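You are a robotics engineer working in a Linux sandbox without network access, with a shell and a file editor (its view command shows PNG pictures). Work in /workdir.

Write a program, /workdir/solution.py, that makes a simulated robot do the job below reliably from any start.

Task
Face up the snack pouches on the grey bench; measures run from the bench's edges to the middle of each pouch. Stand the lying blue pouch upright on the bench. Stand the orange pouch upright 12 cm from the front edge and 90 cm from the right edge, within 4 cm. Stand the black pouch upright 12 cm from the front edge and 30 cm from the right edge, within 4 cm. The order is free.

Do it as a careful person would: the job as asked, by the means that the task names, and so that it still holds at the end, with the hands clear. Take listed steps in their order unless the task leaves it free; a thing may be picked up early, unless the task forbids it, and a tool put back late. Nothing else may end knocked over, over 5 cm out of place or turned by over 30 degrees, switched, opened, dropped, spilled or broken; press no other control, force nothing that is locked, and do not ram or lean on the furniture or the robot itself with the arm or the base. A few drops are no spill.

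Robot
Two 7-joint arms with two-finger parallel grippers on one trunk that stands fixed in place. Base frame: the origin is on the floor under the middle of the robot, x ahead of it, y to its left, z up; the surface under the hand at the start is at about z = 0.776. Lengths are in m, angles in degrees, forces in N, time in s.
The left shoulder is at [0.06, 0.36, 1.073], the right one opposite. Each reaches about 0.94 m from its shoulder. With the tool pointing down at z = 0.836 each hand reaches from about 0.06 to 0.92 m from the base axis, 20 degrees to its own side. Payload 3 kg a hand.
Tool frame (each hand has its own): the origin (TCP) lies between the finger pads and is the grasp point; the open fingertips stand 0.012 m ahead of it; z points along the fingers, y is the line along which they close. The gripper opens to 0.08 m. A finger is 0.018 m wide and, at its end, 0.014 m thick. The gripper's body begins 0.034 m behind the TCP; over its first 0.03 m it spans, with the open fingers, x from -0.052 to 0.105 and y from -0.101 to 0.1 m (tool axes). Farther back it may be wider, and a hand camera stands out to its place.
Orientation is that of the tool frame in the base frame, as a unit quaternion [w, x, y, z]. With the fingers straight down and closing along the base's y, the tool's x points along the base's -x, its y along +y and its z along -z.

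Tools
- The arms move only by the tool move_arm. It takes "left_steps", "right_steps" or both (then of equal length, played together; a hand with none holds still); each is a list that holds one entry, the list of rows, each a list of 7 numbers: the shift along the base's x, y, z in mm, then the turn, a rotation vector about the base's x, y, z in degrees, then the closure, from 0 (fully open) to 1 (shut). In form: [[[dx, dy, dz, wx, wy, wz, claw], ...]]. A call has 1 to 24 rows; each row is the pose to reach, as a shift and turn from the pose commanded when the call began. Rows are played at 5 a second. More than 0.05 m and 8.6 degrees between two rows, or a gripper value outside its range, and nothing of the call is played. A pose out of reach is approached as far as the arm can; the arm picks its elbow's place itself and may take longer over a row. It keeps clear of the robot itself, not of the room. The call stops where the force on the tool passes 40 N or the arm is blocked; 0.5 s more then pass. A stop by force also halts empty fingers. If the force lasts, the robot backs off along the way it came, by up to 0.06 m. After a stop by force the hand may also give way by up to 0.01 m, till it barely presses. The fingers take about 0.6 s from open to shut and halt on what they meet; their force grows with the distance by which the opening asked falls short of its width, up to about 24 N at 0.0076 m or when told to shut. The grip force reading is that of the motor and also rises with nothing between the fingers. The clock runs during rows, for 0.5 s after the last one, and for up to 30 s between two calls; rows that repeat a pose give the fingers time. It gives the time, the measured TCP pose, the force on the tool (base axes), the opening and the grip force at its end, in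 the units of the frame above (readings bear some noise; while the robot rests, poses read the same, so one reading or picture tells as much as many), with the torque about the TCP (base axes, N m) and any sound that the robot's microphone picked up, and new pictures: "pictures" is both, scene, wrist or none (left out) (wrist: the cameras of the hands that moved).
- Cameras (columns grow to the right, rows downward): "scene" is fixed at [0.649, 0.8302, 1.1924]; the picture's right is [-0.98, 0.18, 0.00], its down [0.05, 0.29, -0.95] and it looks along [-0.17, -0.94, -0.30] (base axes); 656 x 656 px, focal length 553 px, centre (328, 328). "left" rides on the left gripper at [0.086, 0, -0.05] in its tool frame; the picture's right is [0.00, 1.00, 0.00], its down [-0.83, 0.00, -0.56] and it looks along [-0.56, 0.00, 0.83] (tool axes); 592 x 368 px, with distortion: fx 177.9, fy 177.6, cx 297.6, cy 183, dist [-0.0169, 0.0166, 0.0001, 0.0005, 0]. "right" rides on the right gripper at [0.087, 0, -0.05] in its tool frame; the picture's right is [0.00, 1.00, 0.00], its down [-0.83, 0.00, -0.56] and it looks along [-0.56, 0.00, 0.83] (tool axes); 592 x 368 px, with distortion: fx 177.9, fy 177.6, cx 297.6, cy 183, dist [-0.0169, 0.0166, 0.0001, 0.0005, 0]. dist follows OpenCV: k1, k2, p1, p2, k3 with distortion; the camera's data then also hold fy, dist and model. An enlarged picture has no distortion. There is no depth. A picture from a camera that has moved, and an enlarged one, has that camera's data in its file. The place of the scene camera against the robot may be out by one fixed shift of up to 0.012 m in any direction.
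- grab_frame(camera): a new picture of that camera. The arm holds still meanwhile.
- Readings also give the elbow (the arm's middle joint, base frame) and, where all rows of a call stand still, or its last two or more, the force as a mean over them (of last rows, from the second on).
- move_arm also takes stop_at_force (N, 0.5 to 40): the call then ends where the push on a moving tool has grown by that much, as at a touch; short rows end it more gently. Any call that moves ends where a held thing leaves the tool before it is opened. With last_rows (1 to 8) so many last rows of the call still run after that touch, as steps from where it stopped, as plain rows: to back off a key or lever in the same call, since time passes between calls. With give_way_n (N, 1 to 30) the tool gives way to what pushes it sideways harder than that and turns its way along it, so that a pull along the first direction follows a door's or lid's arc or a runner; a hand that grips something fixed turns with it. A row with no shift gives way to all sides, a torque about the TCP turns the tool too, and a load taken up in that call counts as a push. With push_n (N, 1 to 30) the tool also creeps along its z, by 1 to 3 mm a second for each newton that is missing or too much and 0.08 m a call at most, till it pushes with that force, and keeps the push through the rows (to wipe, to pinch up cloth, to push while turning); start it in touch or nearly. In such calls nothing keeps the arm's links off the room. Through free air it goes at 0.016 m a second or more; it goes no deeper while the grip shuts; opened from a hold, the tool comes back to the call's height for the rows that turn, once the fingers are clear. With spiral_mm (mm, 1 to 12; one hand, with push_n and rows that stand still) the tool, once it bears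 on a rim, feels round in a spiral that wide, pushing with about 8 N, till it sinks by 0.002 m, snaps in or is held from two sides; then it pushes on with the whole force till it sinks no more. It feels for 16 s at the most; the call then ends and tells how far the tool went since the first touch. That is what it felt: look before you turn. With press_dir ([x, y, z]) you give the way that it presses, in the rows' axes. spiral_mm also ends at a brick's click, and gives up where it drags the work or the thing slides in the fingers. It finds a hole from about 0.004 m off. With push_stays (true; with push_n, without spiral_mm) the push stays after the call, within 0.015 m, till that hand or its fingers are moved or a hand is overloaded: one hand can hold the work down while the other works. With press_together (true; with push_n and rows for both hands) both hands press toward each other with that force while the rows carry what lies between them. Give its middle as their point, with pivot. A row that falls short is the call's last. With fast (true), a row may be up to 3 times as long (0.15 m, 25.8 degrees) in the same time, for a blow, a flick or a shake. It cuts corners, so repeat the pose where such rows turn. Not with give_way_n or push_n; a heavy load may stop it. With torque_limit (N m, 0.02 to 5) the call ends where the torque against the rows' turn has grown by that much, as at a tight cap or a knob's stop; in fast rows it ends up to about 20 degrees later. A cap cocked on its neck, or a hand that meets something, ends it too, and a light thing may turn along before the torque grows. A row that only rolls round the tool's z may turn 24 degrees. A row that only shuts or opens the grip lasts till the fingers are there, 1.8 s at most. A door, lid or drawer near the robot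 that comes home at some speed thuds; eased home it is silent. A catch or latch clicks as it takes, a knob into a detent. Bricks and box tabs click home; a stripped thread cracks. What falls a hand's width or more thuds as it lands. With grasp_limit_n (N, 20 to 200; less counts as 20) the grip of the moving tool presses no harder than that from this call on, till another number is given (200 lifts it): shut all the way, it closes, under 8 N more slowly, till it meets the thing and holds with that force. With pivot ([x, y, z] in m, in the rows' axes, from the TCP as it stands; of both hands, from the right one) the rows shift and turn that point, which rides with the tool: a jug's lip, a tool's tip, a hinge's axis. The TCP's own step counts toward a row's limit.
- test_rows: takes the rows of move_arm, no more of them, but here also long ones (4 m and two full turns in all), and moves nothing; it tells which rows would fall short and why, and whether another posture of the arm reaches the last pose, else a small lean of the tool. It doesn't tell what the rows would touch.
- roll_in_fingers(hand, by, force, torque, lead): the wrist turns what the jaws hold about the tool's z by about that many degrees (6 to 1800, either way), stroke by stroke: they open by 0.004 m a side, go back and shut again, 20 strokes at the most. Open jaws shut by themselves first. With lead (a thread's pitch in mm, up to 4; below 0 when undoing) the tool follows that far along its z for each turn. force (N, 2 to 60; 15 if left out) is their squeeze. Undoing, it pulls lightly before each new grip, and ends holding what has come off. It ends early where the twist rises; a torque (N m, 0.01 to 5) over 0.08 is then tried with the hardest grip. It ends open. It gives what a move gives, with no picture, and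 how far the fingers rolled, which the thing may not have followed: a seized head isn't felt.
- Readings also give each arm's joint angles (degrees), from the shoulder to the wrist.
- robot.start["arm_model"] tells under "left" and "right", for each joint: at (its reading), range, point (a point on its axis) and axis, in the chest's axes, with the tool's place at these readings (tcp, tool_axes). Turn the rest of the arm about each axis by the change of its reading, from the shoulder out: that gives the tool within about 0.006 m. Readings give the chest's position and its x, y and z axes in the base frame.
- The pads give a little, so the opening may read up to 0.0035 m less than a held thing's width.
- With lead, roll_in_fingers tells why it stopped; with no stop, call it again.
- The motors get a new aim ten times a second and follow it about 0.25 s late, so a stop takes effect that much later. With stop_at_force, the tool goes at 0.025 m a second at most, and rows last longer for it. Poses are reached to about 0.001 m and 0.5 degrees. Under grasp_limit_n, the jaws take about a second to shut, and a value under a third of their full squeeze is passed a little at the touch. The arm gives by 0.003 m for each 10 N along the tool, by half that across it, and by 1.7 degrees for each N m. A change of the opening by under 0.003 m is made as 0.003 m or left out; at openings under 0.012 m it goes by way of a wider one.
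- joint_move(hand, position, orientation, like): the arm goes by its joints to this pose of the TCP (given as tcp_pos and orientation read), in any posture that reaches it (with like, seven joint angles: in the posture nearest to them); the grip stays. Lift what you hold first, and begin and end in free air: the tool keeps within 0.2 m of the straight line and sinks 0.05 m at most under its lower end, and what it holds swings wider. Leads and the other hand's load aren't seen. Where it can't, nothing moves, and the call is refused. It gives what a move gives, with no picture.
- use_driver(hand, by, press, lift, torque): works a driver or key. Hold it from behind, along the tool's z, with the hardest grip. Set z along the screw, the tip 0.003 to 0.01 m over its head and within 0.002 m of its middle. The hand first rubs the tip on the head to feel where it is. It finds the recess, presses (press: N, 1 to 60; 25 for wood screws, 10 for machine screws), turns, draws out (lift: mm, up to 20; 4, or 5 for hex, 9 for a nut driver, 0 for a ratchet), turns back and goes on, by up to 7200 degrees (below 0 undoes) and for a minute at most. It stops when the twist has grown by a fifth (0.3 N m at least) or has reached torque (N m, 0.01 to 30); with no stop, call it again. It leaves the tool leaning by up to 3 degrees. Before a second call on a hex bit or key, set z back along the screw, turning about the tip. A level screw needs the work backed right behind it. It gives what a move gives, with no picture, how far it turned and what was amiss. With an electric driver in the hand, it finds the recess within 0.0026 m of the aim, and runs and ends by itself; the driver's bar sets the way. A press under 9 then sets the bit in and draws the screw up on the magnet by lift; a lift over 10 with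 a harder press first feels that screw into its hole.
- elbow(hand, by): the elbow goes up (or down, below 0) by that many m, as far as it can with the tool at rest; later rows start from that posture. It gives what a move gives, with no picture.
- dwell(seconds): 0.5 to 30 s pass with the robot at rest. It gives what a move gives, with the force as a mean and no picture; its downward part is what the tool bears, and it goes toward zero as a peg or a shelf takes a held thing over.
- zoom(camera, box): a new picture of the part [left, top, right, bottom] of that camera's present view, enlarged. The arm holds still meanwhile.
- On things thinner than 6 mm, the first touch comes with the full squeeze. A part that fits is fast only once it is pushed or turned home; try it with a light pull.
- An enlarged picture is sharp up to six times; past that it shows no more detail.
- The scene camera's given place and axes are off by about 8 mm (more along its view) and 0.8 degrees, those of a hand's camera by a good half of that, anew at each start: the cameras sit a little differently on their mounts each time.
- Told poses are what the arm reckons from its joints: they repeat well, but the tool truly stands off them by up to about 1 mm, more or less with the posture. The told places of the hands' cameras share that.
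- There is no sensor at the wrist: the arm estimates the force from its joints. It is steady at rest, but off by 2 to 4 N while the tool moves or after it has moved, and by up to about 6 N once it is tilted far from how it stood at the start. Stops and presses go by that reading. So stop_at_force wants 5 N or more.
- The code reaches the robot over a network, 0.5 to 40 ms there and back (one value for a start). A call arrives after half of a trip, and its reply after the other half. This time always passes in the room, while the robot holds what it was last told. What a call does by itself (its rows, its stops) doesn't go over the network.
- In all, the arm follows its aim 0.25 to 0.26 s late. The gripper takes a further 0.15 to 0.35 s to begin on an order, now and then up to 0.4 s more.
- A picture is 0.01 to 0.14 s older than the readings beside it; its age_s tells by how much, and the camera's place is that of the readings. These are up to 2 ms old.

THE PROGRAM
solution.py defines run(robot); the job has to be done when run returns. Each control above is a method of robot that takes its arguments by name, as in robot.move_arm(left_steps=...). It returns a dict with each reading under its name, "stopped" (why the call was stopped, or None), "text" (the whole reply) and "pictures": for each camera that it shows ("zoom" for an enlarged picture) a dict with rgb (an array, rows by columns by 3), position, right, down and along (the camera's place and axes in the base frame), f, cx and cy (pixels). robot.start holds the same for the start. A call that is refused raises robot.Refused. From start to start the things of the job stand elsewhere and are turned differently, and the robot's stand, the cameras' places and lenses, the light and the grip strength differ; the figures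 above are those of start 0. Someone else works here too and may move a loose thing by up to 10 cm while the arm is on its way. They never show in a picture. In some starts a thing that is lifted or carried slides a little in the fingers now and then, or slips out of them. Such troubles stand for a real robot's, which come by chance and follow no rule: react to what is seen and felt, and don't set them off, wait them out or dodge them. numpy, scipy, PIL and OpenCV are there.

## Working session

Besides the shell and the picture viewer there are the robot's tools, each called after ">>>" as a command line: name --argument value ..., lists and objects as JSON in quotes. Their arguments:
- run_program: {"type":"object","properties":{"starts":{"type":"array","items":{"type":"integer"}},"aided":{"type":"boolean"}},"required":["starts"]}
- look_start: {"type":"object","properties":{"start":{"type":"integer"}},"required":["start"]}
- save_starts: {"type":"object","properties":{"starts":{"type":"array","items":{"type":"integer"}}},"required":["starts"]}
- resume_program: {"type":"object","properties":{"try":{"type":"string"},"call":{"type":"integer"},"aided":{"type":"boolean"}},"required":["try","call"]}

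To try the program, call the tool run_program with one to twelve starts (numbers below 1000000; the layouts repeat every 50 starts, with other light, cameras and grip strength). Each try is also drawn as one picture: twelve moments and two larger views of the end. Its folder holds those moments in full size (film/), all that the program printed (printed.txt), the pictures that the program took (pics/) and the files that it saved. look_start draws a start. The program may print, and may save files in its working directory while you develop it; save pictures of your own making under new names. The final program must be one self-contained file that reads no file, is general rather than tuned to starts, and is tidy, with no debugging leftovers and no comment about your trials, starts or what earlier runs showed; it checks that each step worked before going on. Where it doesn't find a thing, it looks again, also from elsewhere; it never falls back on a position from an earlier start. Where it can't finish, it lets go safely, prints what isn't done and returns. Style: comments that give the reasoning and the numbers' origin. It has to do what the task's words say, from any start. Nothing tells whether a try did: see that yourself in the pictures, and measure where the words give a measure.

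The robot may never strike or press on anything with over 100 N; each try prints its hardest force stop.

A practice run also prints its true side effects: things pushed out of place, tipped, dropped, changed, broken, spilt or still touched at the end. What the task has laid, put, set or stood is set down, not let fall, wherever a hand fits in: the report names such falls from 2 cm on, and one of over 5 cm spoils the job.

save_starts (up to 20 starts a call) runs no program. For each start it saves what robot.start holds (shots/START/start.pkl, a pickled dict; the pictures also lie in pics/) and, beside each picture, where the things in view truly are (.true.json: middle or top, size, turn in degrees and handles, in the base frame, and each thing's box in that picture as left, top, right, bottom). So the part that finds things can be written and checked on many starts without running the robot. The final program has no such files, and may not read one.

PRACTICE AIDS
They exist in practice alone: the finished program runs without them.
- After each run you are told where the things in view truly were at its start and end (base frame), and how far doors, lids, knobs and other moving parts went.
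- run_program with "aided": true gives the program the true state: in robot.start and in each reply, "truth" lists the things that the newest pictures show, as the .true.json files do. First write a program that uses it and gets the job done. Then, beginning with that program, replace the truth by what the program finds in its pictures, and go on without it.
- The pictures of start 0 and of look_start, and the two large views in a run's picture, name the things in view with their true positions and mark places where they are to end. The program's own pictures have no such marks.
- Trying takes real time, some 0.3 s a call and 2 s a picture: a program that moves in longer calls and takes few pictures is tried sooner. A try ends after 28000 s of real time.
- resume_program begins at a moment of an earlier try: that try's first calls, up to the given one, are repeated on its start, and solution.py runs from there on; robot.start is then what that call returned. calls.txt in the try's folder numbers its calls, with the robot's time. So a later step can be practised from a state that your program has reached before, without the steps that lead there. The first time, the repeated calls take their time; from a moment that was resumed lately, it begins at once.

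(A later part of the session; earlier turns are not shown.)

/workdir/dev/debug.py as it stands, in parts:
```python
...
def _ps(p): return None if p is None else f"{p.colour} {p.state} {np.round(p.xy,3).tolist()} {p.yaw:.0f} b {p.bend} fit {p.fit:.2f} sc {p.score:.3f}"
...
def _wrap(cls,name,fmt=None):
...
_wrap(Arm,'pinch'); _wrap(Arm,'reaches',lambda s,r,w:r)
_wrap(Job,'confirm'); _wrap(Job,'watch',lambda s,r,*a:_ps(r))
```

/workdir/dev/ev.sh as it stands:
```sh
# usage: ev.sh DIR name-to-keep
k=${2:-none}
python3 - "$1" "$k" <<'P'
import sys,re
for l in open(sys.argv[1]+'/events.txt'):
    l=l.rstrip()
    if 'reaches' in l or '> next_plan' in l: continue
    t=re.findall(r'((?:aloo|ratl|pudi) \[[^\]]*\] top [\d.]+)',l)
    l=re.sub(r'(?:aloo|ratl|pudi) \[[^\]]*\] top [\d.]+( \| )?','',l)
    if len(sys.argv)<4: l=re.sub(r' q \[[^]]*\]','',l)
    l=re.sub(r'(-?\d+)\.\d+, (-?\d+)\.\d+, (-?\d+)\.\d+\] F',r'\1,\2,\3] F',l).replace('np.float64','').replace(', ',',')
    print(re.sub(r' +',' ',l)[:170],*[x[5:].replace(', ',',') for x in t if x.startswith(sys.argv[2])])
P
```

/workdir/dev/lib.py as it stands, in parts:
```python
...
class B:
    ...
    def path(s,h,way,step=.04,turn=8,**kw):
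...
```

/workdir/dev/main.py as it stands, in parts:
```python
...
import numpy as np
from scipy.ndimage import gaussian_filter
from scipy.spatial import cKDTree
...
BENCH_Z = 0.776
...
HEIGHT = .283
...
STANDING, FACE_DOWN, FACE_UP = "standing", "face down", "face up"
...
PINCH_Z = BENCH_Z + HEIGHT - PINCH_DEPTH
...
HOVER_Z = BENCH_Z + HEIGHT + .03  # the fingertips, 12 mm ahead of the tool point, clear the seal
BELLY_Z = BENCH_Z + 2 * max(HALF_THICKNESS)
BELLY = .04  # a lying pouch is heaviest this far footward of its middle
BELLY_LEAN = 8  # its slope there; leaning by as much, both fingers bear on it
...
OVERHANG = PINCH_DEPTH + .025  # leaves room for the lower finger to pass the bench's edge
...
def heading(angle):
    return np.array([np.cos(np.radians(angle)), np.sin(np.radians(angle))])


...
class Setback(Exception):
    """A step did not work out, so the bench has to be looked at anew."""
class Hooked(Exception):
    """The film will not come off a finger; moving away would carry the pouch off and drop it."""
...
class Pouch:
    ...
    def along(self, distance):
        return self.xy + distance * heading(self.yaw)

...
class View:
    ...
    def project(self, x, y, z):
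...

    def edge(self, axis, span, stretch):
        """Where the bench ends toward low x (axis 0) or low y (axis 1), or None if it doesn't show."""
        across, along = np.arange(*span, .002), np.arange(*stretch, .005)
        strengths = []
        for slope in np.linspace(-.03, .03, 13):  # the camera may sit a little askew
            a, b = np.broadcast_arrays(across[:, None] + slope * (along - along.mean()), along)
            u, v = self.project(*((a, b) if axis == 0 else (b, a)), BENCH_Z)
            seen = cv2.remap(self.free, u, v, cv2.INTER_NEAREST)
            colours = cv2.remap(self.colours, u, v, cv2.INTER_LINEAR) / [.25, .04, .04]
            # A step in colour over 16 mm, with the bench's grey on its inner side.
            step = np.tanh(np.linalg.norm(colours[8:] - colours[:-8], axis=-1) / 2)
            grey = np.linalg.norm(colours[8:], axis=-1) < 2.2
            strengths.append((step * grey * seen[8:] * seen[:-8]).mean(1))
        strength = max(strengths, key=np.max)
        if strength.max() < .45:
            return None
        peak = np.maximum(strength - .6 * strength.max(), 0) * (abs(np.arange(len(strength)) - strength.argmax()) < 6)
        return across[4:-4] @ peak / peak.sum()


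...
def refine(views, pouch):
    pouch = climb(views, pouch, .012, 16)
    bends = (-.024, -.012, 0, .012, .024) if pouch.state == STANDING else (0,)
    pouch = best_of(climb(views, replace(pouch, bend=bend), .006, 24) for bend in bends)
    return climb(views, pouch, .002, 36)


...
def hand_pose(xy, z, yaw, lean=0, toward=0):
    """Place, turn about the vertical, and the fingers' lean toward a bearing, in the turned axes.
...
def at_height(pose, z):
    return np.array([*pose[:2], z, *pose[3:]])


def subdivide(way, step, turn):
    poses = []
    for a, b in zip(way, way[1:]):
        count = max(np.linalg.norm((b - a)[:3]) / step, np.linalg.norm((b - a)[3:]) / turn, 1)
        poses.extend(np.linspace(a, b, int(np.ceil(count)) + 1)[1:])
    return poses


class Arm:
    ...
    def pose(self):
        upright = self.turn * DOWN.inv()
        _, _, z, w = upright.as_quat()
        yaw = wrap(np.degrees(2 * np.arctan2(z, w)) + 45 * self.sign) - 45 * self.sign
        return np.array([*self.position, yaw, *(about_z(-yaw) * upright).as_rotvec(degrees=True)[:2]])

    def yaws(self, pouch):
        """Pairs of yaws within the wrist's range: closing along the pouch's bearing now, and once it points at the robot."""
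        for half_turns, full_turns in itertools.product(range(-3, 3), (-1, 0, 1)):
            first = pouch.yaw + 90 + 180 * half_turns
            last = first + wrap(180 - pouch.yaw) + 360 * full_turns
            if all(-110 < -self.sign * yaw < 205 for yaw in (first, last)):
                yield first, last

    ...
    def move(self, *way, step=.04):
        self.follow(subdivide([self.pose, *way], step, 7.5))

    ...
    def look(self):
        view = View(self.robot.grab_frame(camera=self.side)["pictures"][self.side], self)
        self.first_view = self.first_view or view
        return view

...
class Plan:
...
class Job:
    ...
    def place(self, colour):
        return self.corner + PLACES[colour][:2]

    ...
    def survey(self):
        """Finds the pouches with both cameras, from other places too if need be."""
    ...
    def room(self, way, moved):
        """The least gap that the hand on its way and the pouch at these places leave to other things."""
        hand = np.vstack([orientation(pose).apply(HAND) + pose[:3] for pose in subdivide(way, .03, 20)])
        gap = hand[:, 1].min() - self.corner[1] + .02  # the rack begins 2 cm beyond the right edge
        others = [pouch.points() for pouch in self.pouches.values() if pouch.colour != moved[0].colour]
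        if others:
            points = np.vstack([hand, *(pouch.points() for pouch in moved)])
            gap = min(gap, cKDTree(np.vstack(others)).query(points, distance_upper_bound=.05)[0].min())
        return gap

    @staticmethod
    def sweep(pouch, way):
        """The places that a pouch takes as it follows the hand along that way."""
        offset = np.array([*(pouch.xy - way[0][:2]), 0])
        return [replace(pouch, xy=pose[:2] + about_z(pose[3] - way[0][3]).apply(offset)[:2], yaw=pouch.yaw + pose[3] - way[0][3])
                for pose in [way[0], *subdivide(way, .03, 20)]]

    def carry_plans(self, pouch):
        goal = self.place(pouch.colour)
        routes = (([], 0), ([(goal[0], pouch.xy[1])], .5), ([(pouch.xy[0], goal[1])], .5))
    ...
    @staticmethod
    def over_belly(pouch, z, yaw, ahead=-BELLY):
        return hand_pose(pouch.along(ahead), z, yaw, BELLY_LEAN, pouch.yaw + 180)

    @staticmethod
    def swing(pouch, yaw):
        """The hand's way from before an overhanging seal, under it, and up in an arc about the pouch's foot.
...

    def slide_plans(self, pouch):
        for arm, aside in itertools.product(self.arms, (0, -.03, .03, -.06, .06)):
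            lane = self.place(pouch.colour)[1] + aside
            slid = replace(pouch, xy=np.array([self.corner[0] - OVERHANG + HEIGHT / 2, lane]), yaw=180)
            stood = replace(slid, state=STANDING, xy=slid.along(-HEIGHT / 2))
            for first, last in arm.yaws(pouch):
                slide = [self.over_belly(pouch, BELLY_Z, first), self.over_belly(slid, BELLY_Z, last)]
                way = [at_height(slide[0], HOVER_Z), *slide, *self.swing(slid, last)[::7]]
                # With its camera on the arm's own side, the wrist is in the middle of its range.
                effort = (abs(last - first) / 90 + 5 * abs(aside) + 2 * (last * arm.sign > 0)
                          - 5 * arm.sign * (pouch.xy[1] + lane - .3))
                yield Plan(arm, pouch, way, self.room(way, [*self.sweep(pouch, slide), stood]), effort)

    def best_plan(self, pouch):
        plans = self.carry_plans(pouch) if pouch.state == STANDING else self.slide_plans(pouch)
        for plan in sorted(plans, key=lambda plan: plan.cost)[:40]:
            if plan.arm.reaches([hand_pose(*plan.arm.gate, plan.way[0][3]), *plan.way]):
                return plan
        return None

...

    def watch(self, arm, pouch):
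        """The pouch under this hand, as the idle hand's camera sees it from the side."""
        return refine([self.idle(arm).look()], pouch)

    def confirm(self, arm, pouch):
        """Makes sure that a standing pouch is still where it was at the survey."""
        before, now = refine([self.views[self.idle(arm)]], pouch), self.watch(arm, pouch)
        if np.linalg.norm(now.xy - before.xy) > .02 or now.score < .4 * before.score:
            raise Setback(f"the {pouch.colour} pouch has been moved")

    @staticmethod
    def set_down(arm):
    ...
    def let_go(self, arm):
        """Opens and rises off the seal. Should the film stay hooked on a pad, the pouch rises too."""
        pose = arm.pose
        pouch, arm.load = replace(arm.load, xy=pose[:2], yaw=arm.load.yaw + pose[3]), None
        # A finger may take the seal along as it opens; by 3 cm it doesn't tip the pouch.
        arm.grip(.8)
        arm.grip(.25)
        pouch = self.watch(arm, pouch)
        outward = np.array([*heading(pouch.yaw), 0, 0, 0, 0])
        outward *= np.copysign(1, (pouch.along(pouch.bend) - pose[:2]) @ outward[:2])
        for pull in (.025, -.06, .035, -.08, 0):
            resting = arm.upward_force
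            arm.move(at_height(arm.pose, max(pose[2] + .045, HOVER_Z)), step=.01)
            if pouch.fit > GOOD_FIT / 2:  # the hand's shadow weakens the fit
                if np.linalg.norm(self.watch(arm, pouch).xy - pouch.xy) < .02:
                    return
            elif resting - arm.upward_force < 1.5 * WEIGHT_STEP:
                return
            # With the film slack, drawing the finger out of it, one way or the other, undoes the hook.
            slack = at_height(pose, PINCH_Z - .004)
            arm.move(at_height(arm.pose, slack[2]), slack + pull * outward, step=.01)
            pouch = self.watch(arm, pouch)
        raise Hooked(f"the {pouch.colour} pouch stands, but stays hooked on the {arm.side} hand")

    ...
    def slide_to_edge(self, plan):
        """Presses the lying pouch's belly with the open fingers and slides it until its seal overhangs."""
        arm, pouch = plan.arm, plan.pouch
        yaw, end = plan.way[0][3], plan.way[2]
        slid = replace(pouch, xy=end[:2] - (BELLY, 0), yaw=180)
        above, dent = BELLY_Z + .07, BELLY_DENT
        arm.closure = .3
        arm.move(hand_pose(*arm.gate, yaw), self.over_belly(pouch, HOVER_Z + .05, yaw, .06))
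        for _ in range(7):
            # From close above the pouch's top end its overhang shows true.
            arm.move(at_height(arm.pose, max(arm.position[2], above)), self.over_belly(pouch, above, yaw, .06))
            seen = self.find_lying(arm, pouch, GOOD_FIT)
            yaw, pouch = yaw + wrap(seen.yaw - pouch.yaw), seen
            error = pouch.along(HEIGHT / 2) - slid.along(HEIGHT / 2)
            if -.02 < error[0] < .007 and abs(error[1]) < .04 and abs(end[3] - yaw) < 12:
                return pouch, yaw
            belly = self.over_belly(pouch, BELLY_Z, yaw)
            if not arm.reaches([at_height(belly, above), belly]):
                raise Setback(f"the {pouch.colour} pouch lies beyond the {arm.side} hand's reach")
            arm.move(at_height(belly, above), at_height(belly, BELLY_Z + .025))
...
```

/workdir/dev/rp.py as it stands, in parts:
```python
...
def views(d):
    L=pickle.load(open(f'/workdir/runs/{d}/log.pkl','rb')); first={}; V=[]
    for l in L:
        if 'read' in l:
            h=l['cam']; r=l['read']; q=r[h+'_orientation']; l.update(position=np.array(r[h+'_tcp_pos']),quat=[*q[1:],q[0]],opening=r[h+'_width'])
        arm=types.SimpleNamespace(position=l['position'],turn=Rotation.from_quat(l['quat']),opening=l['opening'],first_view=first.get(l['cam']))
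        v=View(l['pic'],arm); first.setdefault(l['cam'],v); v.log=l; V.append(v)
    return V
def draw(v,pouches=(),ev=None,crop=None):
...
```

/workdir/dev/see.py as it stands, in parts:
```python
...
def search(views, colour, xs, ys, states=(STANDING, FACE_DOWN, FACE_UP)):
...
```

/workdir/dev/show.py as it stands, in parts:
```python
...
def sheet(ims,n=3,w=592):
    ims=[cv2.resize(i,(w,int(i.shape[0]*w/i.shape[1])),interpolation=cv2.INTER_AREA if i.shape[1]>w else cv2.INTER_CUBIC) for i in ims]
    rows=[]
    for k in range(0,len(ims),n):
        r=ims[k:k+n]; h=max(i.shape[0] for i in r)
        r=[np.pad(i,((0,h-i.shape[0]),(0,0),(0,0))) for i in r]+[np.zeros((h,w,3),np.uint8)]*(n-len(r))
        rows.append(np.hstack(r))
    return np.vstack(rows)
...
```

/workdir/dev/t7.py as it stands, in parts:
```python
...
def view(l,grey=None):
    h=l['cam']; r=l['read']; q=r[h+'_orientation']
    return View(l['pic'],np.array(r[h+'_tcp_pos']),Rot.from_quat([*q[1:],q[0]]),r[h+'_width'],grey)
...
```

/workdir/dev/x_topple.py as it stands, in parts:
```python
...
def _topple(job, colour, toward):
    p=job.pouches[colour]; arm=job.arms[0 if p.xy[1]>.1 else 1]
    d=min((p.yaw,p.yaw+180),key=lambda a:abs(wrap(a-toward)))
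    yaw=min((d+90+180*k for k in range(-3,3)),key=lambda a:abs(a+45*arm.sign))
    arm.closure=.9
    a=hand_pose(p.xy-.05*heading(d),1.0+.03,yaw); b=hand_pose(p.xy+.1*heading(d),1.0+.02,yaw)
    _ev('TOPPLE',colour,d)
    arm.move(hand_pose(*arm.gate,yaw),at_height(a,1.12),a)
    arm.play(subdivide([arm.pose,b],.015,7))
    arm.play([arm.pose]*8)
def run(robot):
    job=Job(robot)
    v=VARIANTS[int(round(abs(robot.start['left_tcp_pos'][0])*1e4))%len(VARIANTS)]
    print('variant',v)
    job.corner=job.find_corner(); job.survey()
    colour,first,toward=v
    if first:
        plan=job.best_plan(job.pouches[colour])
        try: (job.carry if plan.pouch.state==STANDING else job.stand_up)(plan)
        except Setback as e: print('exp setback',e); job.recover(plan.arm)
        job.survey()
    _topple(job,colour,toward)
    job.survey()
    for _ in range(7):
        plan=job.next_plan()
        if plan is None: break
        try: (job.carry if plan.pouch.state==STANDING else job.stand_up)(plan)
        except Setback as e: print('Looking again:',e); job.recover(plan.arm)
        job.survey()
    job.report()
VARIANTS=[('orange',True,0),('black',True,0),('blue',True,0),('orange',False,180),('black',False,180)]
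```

```bash
cd /workdir && bash dev/ev.sh runs/023_start1 pudi | awk '$1>100 && $1<165' | grep -v 'look [0-9]' | cut -c1-200
```

```text
 100.8 r [0.712,0.034,1.055,90,-10,0] F [0.9,1.2,0.3] w 0.0601 0.1  [0.815,-0.436,0.917] top 1.058
 100.8 > watch
 100.8 < watch blue standing [0.697,0.042] 178 b 0.024 fit 0.36 sc 0.026
 102.8 r [0.712,0.033,1.101,90,-10,0] F [3.0,-1.2,-0.8] w 0.0601 0.1  [0.815,-0.436,0.917] top 1.058
 102.8 > watch
 102.8 < watch blue standing [0.709,0.044] 177 b 0.024 fit 0.58 sc 0.042
 102.8 > survey
 108.7 r [0.299,-0.24,1.32,-0,-0,-15] F [1.2,-0.3,-1.6] w 0.0601 0.2  [0.815,-0.436,0.917] top 1.058
 108.7 find orange standing [0.577,0.354] -173 b 0 fit 0.56 sc 0.077
 108.7 find blue standing [0.711,0.037] 179 b 0.024 fit 0.54 sc 0.070
 108.7 find black standing [0.827,-0.444] -140 b 0.024 fit 0.66 sc 0.025
 108.7 < next_plan ('right','black',(0.015),(-3.17),[0.816,-0.453,1.028,-50.054,0.0,-0.0],[0.572,-0.235,1.082,-90.0,0.0,-0.0])
 108.7 > carry
 118.4 r [0.817,-0.453,1.089,-49,-0,0] F [0.4,0.4,-1.9] w 0.08 0.1  [0.815,-0.436,0.917] top 1.058
 118.4 > confirm
 118.4 > watch
 118.4 < watch black standing [0.857,-0.426] -106 b 0.024 fit 0.35 sc 0.009
 118.4 SETBACK confirm the black pouch has been moved
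 118.4 SETBACK carry the black pouch has been moved
 118.4 > recover
 119.8 r [0.817,-0.453,1.09,-49,-0,0] F [0.9,0.6,-2.5] w 0.08 0.0  [0.815,-0.436,0.917] top 1.058
 119.8 > survey
 120.9 r [0.816,-0.452,1.12,-49,-0,-0] F [-0.1,1.4,-1.6] w 0.08 0.1  [0.815,-0.436,0.917] top 1.058
 125.3 r [0.3,-0.24,1.319,0,-0,-15] F [-0.3,-1.5,-0.3] w 0.08 0.0  [0.815,-0.436,0.917] top 1.058
 125.3 find orange standing [0.576,0.354] -171 b 0 fit 0.54 sc 0.075
 125.3 find blue standing [0.711,0.035] 179 b 0.024 fit 0.53 sc 0.070
 125.3 find black standing [0.825,-0.444] -139 b 0.012 fit 0.65 sc 0.026
 125.3 < next_plan ('right','black',(0.018),(-3.17),[0.82,-0.449,1.028,-48.621,0.0,-0.0],[0.572,-0.235,1.082,-90.0,0.0,-0.0])
 125.3 > carry
 135.2 r [0.82,-0.449,1.089,-48,-0,0] F [0.1,-0.5,0.2] w 0.08 0.2  [0.815,-0.436,0.917] top 1.058
 135.2 > confirm
 135.2 > watch
 135.2 < watch black standing [0.857,-0.422] -104 b 0.024 fit 0.35 sc 0.009
 135.2 SETBACK confirm the black pouch has been moved
 135.2 SETBACK carry the black pouch has been moved
 135.2 > recover
 136.7 r [0.82,-0.449,1.089,-48,0,0] F [-0.2,-0.6,0.2] w 0.08 0.0  [0.815,-0.436,0.917] top 1.058
 136.7 > survey
 137.6 r [0.819,-0.449,1.112,-48,0,0] F [0.8,-0.6,-2.1] w 0.08 0.1  [0.815,-0.436,0.917] top 1.058
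 141.9 r [0.3,-0.24,1.32,0,-0,-15] F [2.2,1.0,-1.2] w 0.08 0.0  [0.815,-0.436,0.917] top 1.058
 141.9 find orange standing [0.577,0.353] -173 b 0 fit 0.57 sc 0.078
 141.9 find blue standing [0.711,0.035] 179 b 0.024 fit 0.51 sc 0.067
 141.9 find black standing [0.824,-0.445] -141 b 0.024 fit 0.65 sc 0.026
 141.9 < next_plan ('right','black',(0.015),(-3.19),[0.813,-0.454,1.028,-51.245,0.0,-0.0],[0.572,-0.235,1.082,-90.0,0.0,-0.0])
 141.9 > carry
 153.7 r [0.813,-0.454,1.09,-51,-0,-0] F [0.7,1.1,-0.9] w 0.08 0.0  [0.815,-0.436,0.917] top 1.058
 153.7 > confirm
 153.7 > watch
 153.7 < watch black standing [0.844,-0.437] -120 b 0.024 fit 0.46 sc 0.008
 158.1 r [0.813,-0.454,1.028,-51,0,-0] F [1.8,-0.8,-0.2] w 0.08 0.0  [0.815,-0.436,0.917] top 1.058
 158.1 > confirm
 158.1 > watch
 158.1 < watch black standing [0.84,-0.443] -125 b 0.024 fit 0.54 sc 0.008
 158.1 > pinch
 162.8 r [0.813,-0.454,1.028,-51,0,-0] F [1.3,-0.8,0.2] w 0.0017 21.1  [0.811,-0.443,0.917] top 1.059
 164.1 r [0.813,-0.454,1.082,-51,0,0] F [1.7,-0.6,-6.9] w 0.0017 20.9  [0.816,-0.451,0.957] top 1.107
```

```bash
cd /workdir && cat dev/rp.py; cat dev/show.py; grep -n "look [0-9]" runs/023_start1/events.txt | awk '{print $2,$3,$4,$5}' | sed -n 14,30p
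```

```text
import pickle,sys,types,time,importlib
sys.path.insert(0,'/workdir/dev')
from main import *
import main
from show import sheet
def views(d):
    L=pickle.load(open(f'/workdir/runs/{d}/log.pkl','rb')); first={}; V=[]
    for l in L:
        if 'read' in l:
            h=l['cam']; r=l['read']; q=r[h+'_orientation']; l.update(position=np.array(r[h+'_tcp_pos']),quat=[*q[1:],q[0]],opening=r[h+'_width'])
        arm=types.SimpleNamespace(position=l['position'],turn=Rotation.from_quat(l['quat']),opening=l['opening'],first_view=first.get(l['cam']))
        v=View(l['pic'],arm); first.setdefault(l['cam'],v); v.log=l; V.append(v)
    return V
def draw(v,pouches=(),ev=None,crop=None):
    im=v.picture['rgb'][...,::-1]
    if ev: im=(np.dstack([v.evidence(ev,1),v.evidence(ev,2),v.evidence(ev,0)])*127+128).astype(np.uint8)
    im=cv2.resize(im,None,fx=3,fy=3,interpolation=cv2.INTER_CUBIC)
    for p in pouches:
        P,N,z=patches(p.state,24); R=about_z(p.yaw); P=R.apply(P)+[*p.xy,BENCH_Z]; N=R.apply(N)
        ok=((v.position-P)*N).sum(1)>0; u,w=v.project(*P[ok].T)
        for a,b,k in zip(u,w,z[ok]): cv2.circle(im,(int(a*3+1.5),int(b*3+1.5)),1,[(255,255,0),(0,0,255),(255,0,255),(0,255,0)][k],-1)
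    if crop is not None:
        u,w=v.project(*np.array([[*crop,.92]]).T); u,w=int(np.clip(u[0],90,500))*3,int(np.clip(w[0],70,297))*3
        im=im[w-210:w+210,u-270:u+270]
    return im[::-1,::-1].copy()
def ps(p): return None if p is None else f"{p.colour} {p.state} {np.round(p.xy,3).tolist()} {p.yaw:.0f} fit {p.fit:.2f} sc {p.score:.3f}"
import sys,pickle,cv2,numpy as np
def sheet(ims,n=3,w=592):
    ims=[cv2.resize(i,(w,int(i.shape[0]*w/i.shape[1])),interpolation=cv2.INTER_AREA if i.shape[1]>w else cv2.INTER_CUBIC) for i in ims]
    rows=[]
    for k in range(0,len(ims),n):
        r=ims[k:k+n]; h=max(i.shape[0] for i in r)
        r=[np.pad(i,((0,h-i.shape[0]),(0,0),(0,0))) for i in r]+[np.zeros((h,w,3),np.uint8)]*(n-len(r))
        rows.append(np.hstack(r))
    return np.vstack(rows)
if __name__=='__main__':
    L=pickle.load(open(sys.argv[1]+'/log.pkl','rb'))
    n=int(sys.argv[2]) if len(sys.argv)>2 else 3
    idx=eval(sys.argv[3]) if len(sys.argv)>3 else range(len(L))
    w=int(sys.argv[4]) if len(sys.argv)>4 else 592
    ims=[]
    for i in idx:
        l=L[i]; im=l['pic']['rgb'][...,::-1]
        if l['pic']['down'][2]>0: im=im[::-1,::-1]
        im=im.copy(); cv2.putText(im,f"{i} {l['tag']}",(4,16),0,.5,(0,255,255),1); ims.append(im)
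    cv2.imwrite('dev/v.png',sheet(ims,n,w))
100.8 look 13 left
102.8 look 14 left
108.7 look 15 left
108.7 look 16 right
118.4 look 17 left
125.3 look 18 left
125.3 look 19 right
135.2 look 20 left
141.9 look 21 left
141.9 look 22 right
153.7 look 23 left
158.1 look 24 left
180.2 look 25 left
182.3 look 26 left
187.1 look 27 left
187.1 look 28 right
```

```bash
cd /workdir && python3 - <<'P'
import sys; sys.path.insert(0,'dev')
from rp import *
V=views('023_start1')
ims=[draw(V[i],crop=(.8,-.3)) for i in (15,17,24)]+[draw(V[i],ev='black',crop=(.8,-.3)) for i in (15,17,24)]
cv2.imwrite('dev/v.png',sheet(ims,3,540))
P
```

```text
(no output)
```

View /workdir/dev/v.png

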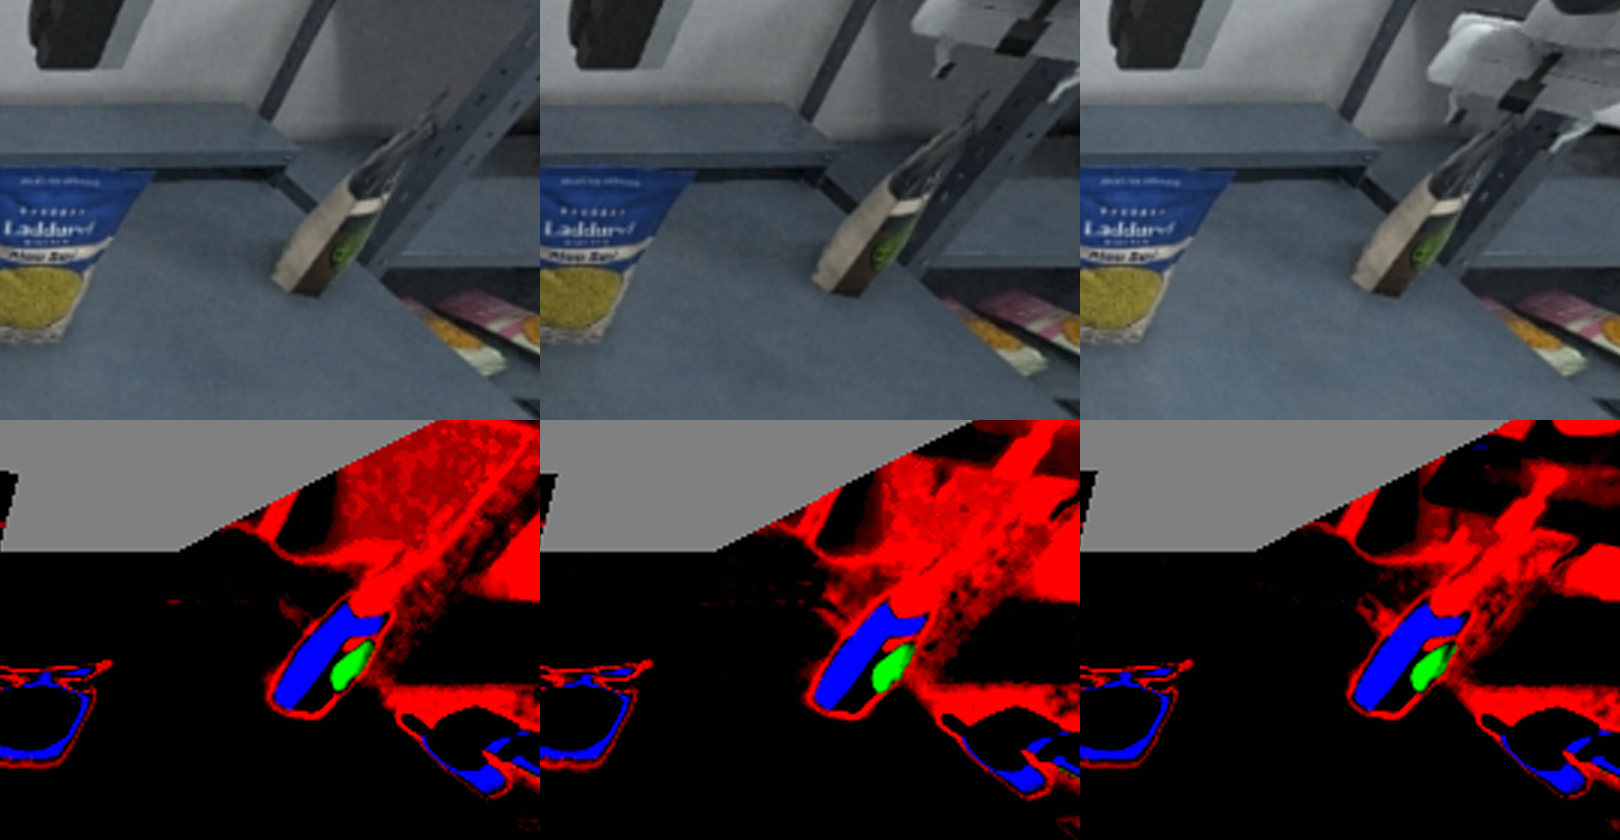

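```bash
cd /workdir && cat > dev/drift_eval.py <<'P'
import sys,re,glob; sys.path.insert(0,'/workdir/dev')
from rp import *
from multiprocessing import Pool
def drift(now, earlier, pouch, tol=(.3,.06,.06)):
    points = pouch.points()
    points = points[points[:, 2] < BENCH_Z + .175]
    sight = points.mean(0) - now.position
    side = np.cross(sight, [0, 0, 1]); up=np.cross(side,sight)
    steps = np.arange(-.1, .101, .004)
    shifts = np.array(list(itertools.product(steps, steps))) @ [side/np.linalg.norm(side), up/np.linalg.norm(up)]
    def colours(view, places):
        return cv2.remap(view.colours, *view.project(*np.moveaxis(places, -1, 0)), cv2.INTER_LINEAR) / tol
    change = np.tanh(np.linalg.norm(colours(now, points + shifts[:, None]) - colours(earlier, points[None]), axis=-1)/2).mean(1)
    return np.linalg.norm(shifts[change.argmin()]), change.min(), change[len(change)//2]
KEY={'blue':'aloo','orange':'ratl','black':'pudi'}
def tr(v,c):
    for t in v.log['truth'] or []:
        if t['name'].startswith(KEY[c]): return np.array(t['centre'])
def one(d):
    V=views(d); out=[]; found={}; mode=None; last={}; surv={}; hand=None; col=None; n=0; insurvey=False
    for l in open(f'runs/{d}/events.txt'):
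        m=re.search(r'find (\w+) standing \[([^\]]*)\] (-?\d+)',l)
        if m: found[m[1]]=Pouch(m[1],STANDING,np.array(eval(m[2])),float(m[3]))
        m=re.search(r"next_plan \('(\w+)', '(\w+)'",l)
        if m: col=m[2]; surv=dict(last)
        m=re.search(r'     [lr] \[([^\]]*)\]',l)
        if m: hand=eval(m[1])
        if '> confirm' in l: mode='confirm'
        if '> let_go' in l: mode='let_go'; n=0
        m=re.search(r'look (\d+) (\w+)',l)
        if m: prev=last.get(m[2]); last[m[2]]=int(m[1]); cam=m[2]
        m=re.search(r'< watch (\w+) standing \[([^\]]*)\] (-?\d+)',l)
        if m:
            c=m[1]; i=last[cam]
            if mode=='confirm':
                if cam not in surv: continue
                j=surv[cam]; p=found[c]
            else:
                n+=1
                if n%2: continue
                j=prev; p=Pouch(c,STANDING,np.array(hand[:2]),hand[3]+90)
            a,b=tr(V[j],c),tr(V[i],c)
            r=drift(V[i],V[j],p)
            out.append((mode,d,c,j,i,None if a is None or b is None else np.round((b-a)*1e3).astype(int).tolist(),round(r[0]*1e3),round(float(r[1]),2),round(float(r[2]),2)))
    return out
if __name__=='__main__':
    R=sum(Pool(4).map(one,[d[5:] for d in sys.argv[1:]]),[])
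    for mode in('confirm','let_go'):
        r=sorted((x for x in R if x[0]==mode),key=lambda x:-x[6])
        print(mode,len(r),'hist',np.bincount([x[6]//4 for x in r]))
        for x in r[:14]: print(*x)
        print('largest true:'); 
        for x in sorted(r,key=lambda x:-np.linalg.norm(x[5] or 0))[:8]: print(*x)
P
nproc; time python3 dev/drift_eval.py runs/020_* runs/021_* runs/022_* runs/023_*
```

```text
2
confirm 132 hist [131   1]
confirm 022_start4 black 17 19 [0, 0, 0] 4 0.12 0.12
confirm 021_start0 orange 3 4 [0, 0, 0] 0 0.09 0.09
confirm 021_start0 orange 3 5 [0, 0, 0] 0 0.12 0.12
confirm 021_start0 black 15 17 [0, 0, 0] 0 0.14 0.14
confirm 021_start0 black 15 18 [0, 0, 0] 0 0.11 0.11
confirm 021_start11 orange 3 4 [0, 0, 0] 0 0.22 0.22
confirm 021_start11 orange 3 5 [0, 0, 0] 0 0.21 0.21
confirm 021_start11 black 15 17 [0, 0, 0] 0 0.19 0.19
confirm 021_start11 black 15 18 [0, 0, 0] 0 0.28 0.28
confirm 021_start17 orange 3 4 [0, 0, 0] 0 0.18 0.18
confirm 021_start17 orange 3 5 [0, 0, 0] 0 0.24 0.24
confirm 021_start17 black 15 17 [0, 0, 0] 0 0.16 0.16
confirm 021_start17 black 15 18 [0, 0, 0] 0 0.2 0.2
confirm 021_start18 orange 3 4 [0, 0, 0] 0 0.31 0.31
largest true:
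confirm 021_start20 black 15 18 [-5, -1, 0] 0 0.28 0.28
confirm 021_start20 black 29 32 [-1, 1, -1] 0 0.27 0.27
confirm 022_start4 black 17 19 [0, 0, 0] 4 0.12 0.12
confirm 021_start0 orange 3 4 [0, 0, 0] 0 0.09 0.09
confirm 021_start0 orange 3 5 [0, 0, 0] 0 0.12 0.12
confirm 021_start0 black 15 17 [0, 0, 0] 0 0.14 0.14
confirm 021_start0 black 15 18 [0, 0, 0] 0 0.11 0.11
confirm 021_start11 orange 3 4 [0, 0, 0] 0 0.22 0.22
let_go 117 hist [91 14  7  2  0  0  0  0  2  0  0  0  0  1]
let_go 021_start24 black 23 24 [-38, 22, 0] 54 0.79 0.93
let_go 020_start10 blue 9 10 [17, -1, 27] 33 0.37 0.83
let_go 021_start21 blue 13 14 [17, -11, 25] 33 0.37 0.83
let_go 023_start17 blue 17 18 [13, 1, 1] 14 0.5 0.67
let_go 020_start1 blue 7 8 [12, -4, 1] 12 0.48 0.6
let_go 021_start20 black 25 26 [14, -4, 2] 9 0.45 0.55
let_go 023_start10 blue 13 14 [8, 0, 1] 9 0.47 0.63
let_go 023_start21 blue 13 14 [10, 1, 1] 9 0.47 0.55
let_go 020_start6 blue 7 8 [7, -1, 1] 8 0.44 0.52
let_go 023_start1 blue 13 14 [8, 0, 1] 8 0.48 0.53
let_go 023_start12 blue 13 14 [7, 1, 1] 8 0.46 0.55
let_go 023_start28 blue 13 14 [1, -8, -1] 8 0.62 0.68
let_go 021_start0 blue 13 14 [8, 0, 1] 6 0.5 0.57
let_go 022_start4 blue 7 8 [5, 0, 0] 6 0.41 0.56
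largest true:
let_go 021_start24 black 23 24 [-38, 22, 0] 54 0.79 0.93
let_go 021_start21 blue 13 14 [17, -11, 25] 33 0.37 0.83
let_go 020_start10 blue 9 10 [17, -1, 27] 33 0.37 0.83
let_go 021_start20 black 25 26 [14, -4, 2] 9 0.45 0.55
let_go 023_start17 blue 17 18 [13, 1, 1] 14 0.5 0.67
let_go 020_start1 blue 7 8 [12, -4, 1] 12 0.48 0.6
let_go 023_start21 blue 13 14 [10, 1, 1] 9 0.47 0.55
let_go 023_start28 blue 13 14 [1, -8, -1] 8 0.62 0.68
real	2m32.870s
user	3m17.019s
sys	0m59.942s
```

```bash
cd /workdir && python3 - <<'P'
s=open('dev/main.py').read()
s=s.replace('''    def edge(self, axis, span, stretch):''','''    def drift(self, earlier, pouch):
        """How far a standing pouch's filled half has moved across the view since an earlier one from here."""
        def colours(view, places):
            # Brightness counts for little, since the other hand's shadow comes and goes.
            return cv2.remap(view.colours, *view.project(*np.moveaxis(places, -1, 0)), cv2.INTER_LINEAR) / [.6, .12, .12]

        points = pouch.points()
        points = points[None, points[:, 2] < BENCH_Z + .175]
        across = null_space(points.mean(1) - self.position).T
        shifts = np.array(list(itertools.product(np.arange(-.1, .101, .004), repeat=2))) @ across
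        change = np.linalg.norm(colours(self, points + shifts[:, None]) - colours(earlier, points), axis=-1)
        return np.linalg.norm(shifts[np.tanh(change).mean(1).argmin()])

    def edge(self, axis, span, stretch):''')
s=s.replace('from scipy.ndimage import','from scipy.linalg import null_space\nfrom scipy.ndimage import')
a=s.index('    def watch(self, arm, pouch):'); b=s.index('    @staticmethod\n    def set_down')
s=s[:a]+'''    def confirm(self, arm, pouch):
        """Makes sure, with the idle hand's camera, that a standing pouch is still where it was at the survey."""
        idle = self.idle(arm)
        if idle.look().drift(self.views[idle], pouch) > .012:
            raise Setback(f"the {pouch.colour} pouch has been moved")

'''+s[b:]
a=s.index('        pouch = self.watch(arm, pouch)\n        outward'); b=s.index('        raise Hooked(')
s=s[:a]+'''        idle = self.idle(arm)
        before = idle.look()
        seen = refine([before], pouch)
        outward = np.array([*heading(pouch.yaw), 0, 0, 0, 0])
        outward *= np.copysign(1, (seen.along(seen.bend) - pose[:2]) @ outward[:2])
        for pull in (.025, -.06, .035, -.08, 0):
            arm.move(at_height(arm.pose, max(pose[2] + .045, HOVER_Z)), step=.01)
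            if idle.look().drift(before, pouch) < .02:  # a free pouch rocks by up to 1.5 cm, a hooked one moves by 3
                return
            # With the film slack, drawing the finger out of it, one way or the other, undoes the hook.
            slack = at_height(pose, PINCH_Z - .004)
            arm.move(at_height(arm.pose, slack[2]), slack + pull * outward, step=.01)
            before = idle.look()
'''+s[b:]

a=s.index('    def slide_plans(self, pouch):'); b=s.index('    def best_plan(')
s=s[:a]+'''    def slide_plans(self, pouch):
        for arm, aside in itertools.product(self.arms, np.arange(-.3, .31, .03)):
            lane = self.place("blue")[1] + aside
            if arm.sign * lane > .12:  # nearer to its shoulder, the arm can't fold enough to get before the edge
                continue
            slid = replace(pouch, xy=np.array([self.corner[0] - OVERHANG + HEIGHT / 2, lane]), yaw=180)
            stood = replace(slid, state=STANDING, xy=slid.along(-HEIGHT / 2))
            for first, last in arm.yaws(pouch):
                slide = [self.over_belly(pouch, BELLY_Z, first), self.over_belly(slid, BELLY_Z, last)]
                way = [self.over_near_end(pouch, HOVER_Z + .05, first), *slide, *self.swing(slid, last)[::7]]
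                # With its camera on the arm's own side, the wrist is in the middle of its range.
                effort = (abs(last - first) / 90 + 5 * abs(aside) + 2 * (last * arm.sign > 0)
                          - 5 * arm.sign * (pouch.xy[1] - .15))
                yield Plan(arm, pouch, way, self.room(way, [*self.sweep(pouch, slide), stood]), effort)

'''+s[b:]
s=s.replace('''    def over_belly(pouch, z, yaw, ahead=-BELLY):
        return hand_pose(pouch.along(ahead), z, yaw, BELLY_LEAN, pouch.yaw + 180)
''','''    def over_belly(pouch, z, yaw):
        return hand_pose(pouch.along(-BELLY), z, yaw, BELLY_LEAN, pouch.yaw + 180)

    @staticmethod
    def over_near_end(pouch, z, yaw):
        return hand_pose(pouch.along(-.06 * heading(pouch.yaw)[0]), z, yaw, BELLY_LEAN, pouch.yaw + 180)
''')
s=s.replace('''        arm.move(hand_pose(*arm.gate, yaw), self.over_belly(pouch, HOVER_Z + .05, yaw, .06))
''','''        arm.move(hand_pose(*arm.gate, yaw), plan.way[0])
''')
s=s.replace('''            # From close above the pouch's top end its overhang shows true.
            arm.move(at_height(arm.pose, max(arm.position[2], above)), self.over_belly(pouch, above, yaw, .06))
''','''            # From close above the pouch's near end its overhang shows true.
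            arm.move(at_height(arm.pose, max(arm.position[2], above)), self.over_near_end(pouch, above, yaw))
''')
open('dev/main.py','w').write(s)
d=open('dev/debug.py').read()
d=d.replace("_wrap(Job,'watch',lambda s,r,*a:_ps(r))","_wrap(View,'drift',lambda s,r,*a:round(r,3))")
open('dev/debug.py','w').write(d)
x=open('dev/x_topple.py').read()
x=x.replace("b=hand_pose(p.xy+.1*heading(d),1.0+.02,yaw)","b=hand_pose(p.xy+.085*heading(d),1.0+.02,yaw)").replace("subdivide([arm.pose,b],.015,7)","subdivide([arm.pose,b],.008,7)")
x=x.replace("VARIANTS=[('orange',True,0),('black',True,0),('blue',True,0),('orange',False,180),('black',False,180)]","VARIANTS=[('orange',True,0),('black',True,0),('blue',True,0),('black',False,150),('black',False,150)]")
open('dev/x_topple.py','w').write(x)
P
sed -n '/def let_go/,/def carry(/p' dev/main.py
```

```text
    def let_go(self, arm):
        """Opens and rises off the seal. Should the film stay hooked on a pad, the pouch rises too."""
        pose = arm.pose
        pouch, arm.load = replace(arm.load, xy=pose[:2], yaw=arm.load.yaw + pose[3]), None
        # A finger may take the seal along as it opens; by 3 cm it doesn't tip the pouch.
        arm.grip(.8)
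        arm.grip(.25)
        idle = self.idle(arm)
        before = idle.look()
        seen = refine([before], pouch)
        outward = np.array([*heading(pouch.yaw), 0, 0, 0, 0])
        outward *= np.copysign(1, (seen.along(seen.bend) - pose[:2]) @ outward[:2])
        for pull in (.025, -.06, .035, -.08, 0):
            arm.move(at_height(arm.pose, max(pose[2] + .045, HOVER_Z)), step=.01)
            if idle.look().drift(before, pouch) < .02:  # a free pouch rocks by up to 1.5 cm, a hooked one moves by 3
                return
            # With the film slack, drawing the finger out of it, one way or the other, undoes the hook.
            slack = at_height(pose, PINCH_Z - .004)
            arm.move(at_height(arm.pose, slack[2]), slack + pull * outward, step=.01)
            before = idle.look()
        raise Hooked(f"the {pouch.colour} pouch stands, but stays hooked on the {arm.side} hand")

    def carry(self, plan):
```

View /workdir/runs/022_start1/film.png

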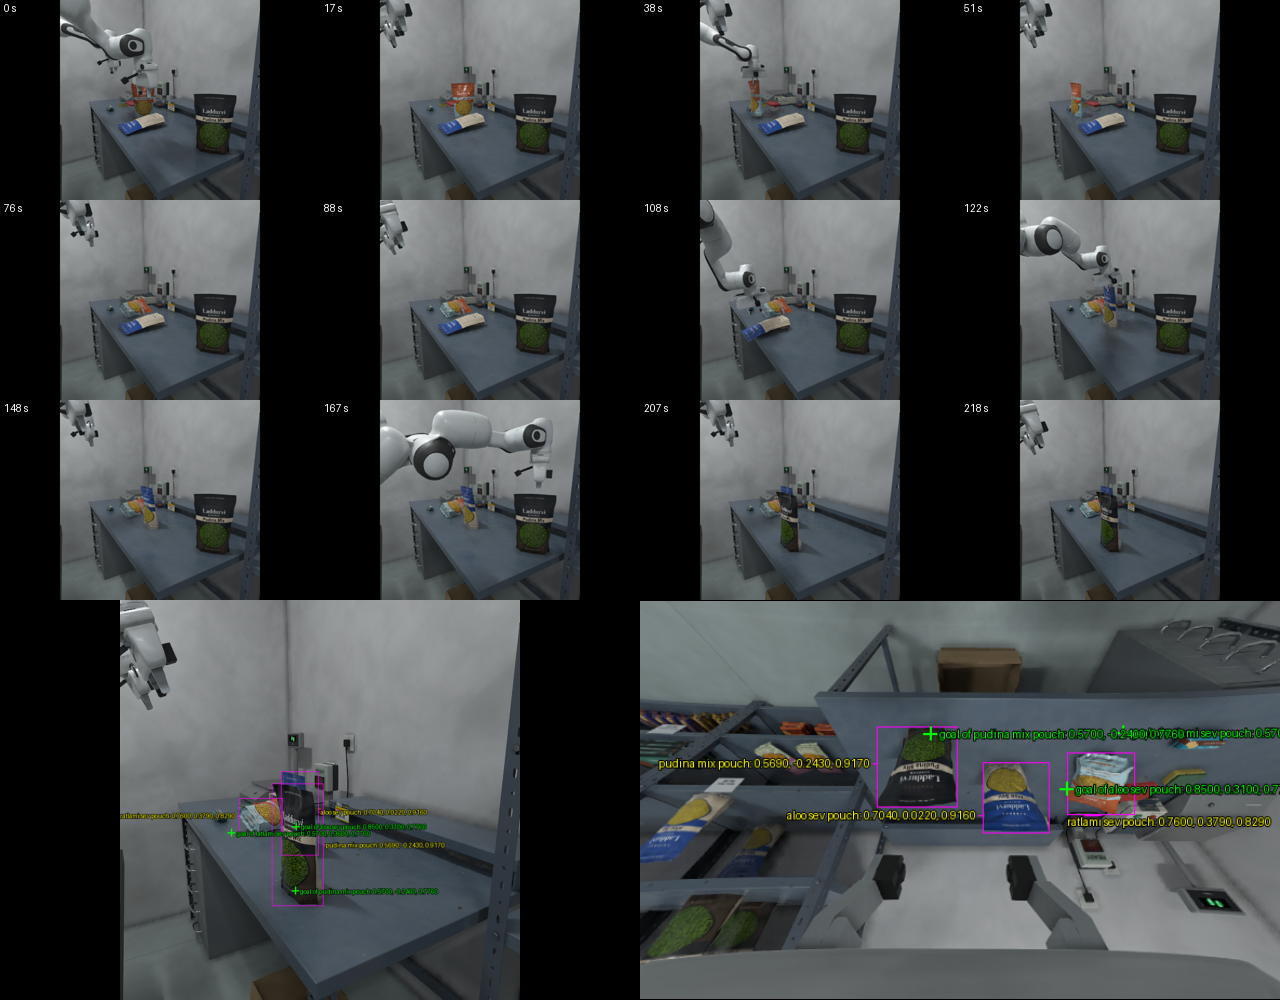

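```bash
cd /workdir && sed -i 's/- 5 \* arm.sign \* (pouch.xy\[1\] - .15))/- 5 * arm.sign * (pouch.xy[1] - .22))/' dev/main.py && python3 - <<'P'
x=open('dev/x_topple.py').read()
x=x.replace("VARIANTS=[('orange',True,0),('black',True,0),('blue',True,0),('black',False,150),('black',False,150)]","VARIANTS=[('left',False,0),('black',True,0),('blue',True,0),('left',False,150),('black',False,150)]")
x=x.replace("    _topple(job,colour,toward)\n    job.survey()\n","""    if colour=='left':
        sp=job.slide_plans; job.slide_plans=lambda p:[q for q in sp(p) if q.arm.side=='left']
    else:
        _topple(job,colour,toward)
        job.survey()
""")
open('dev/x_topple.py','w').write(x)
P
cat dev/main.py dev/debug.py dev/x_topple.py > solution.py; python3 -c "import solution"
```

```text
(no output)
```

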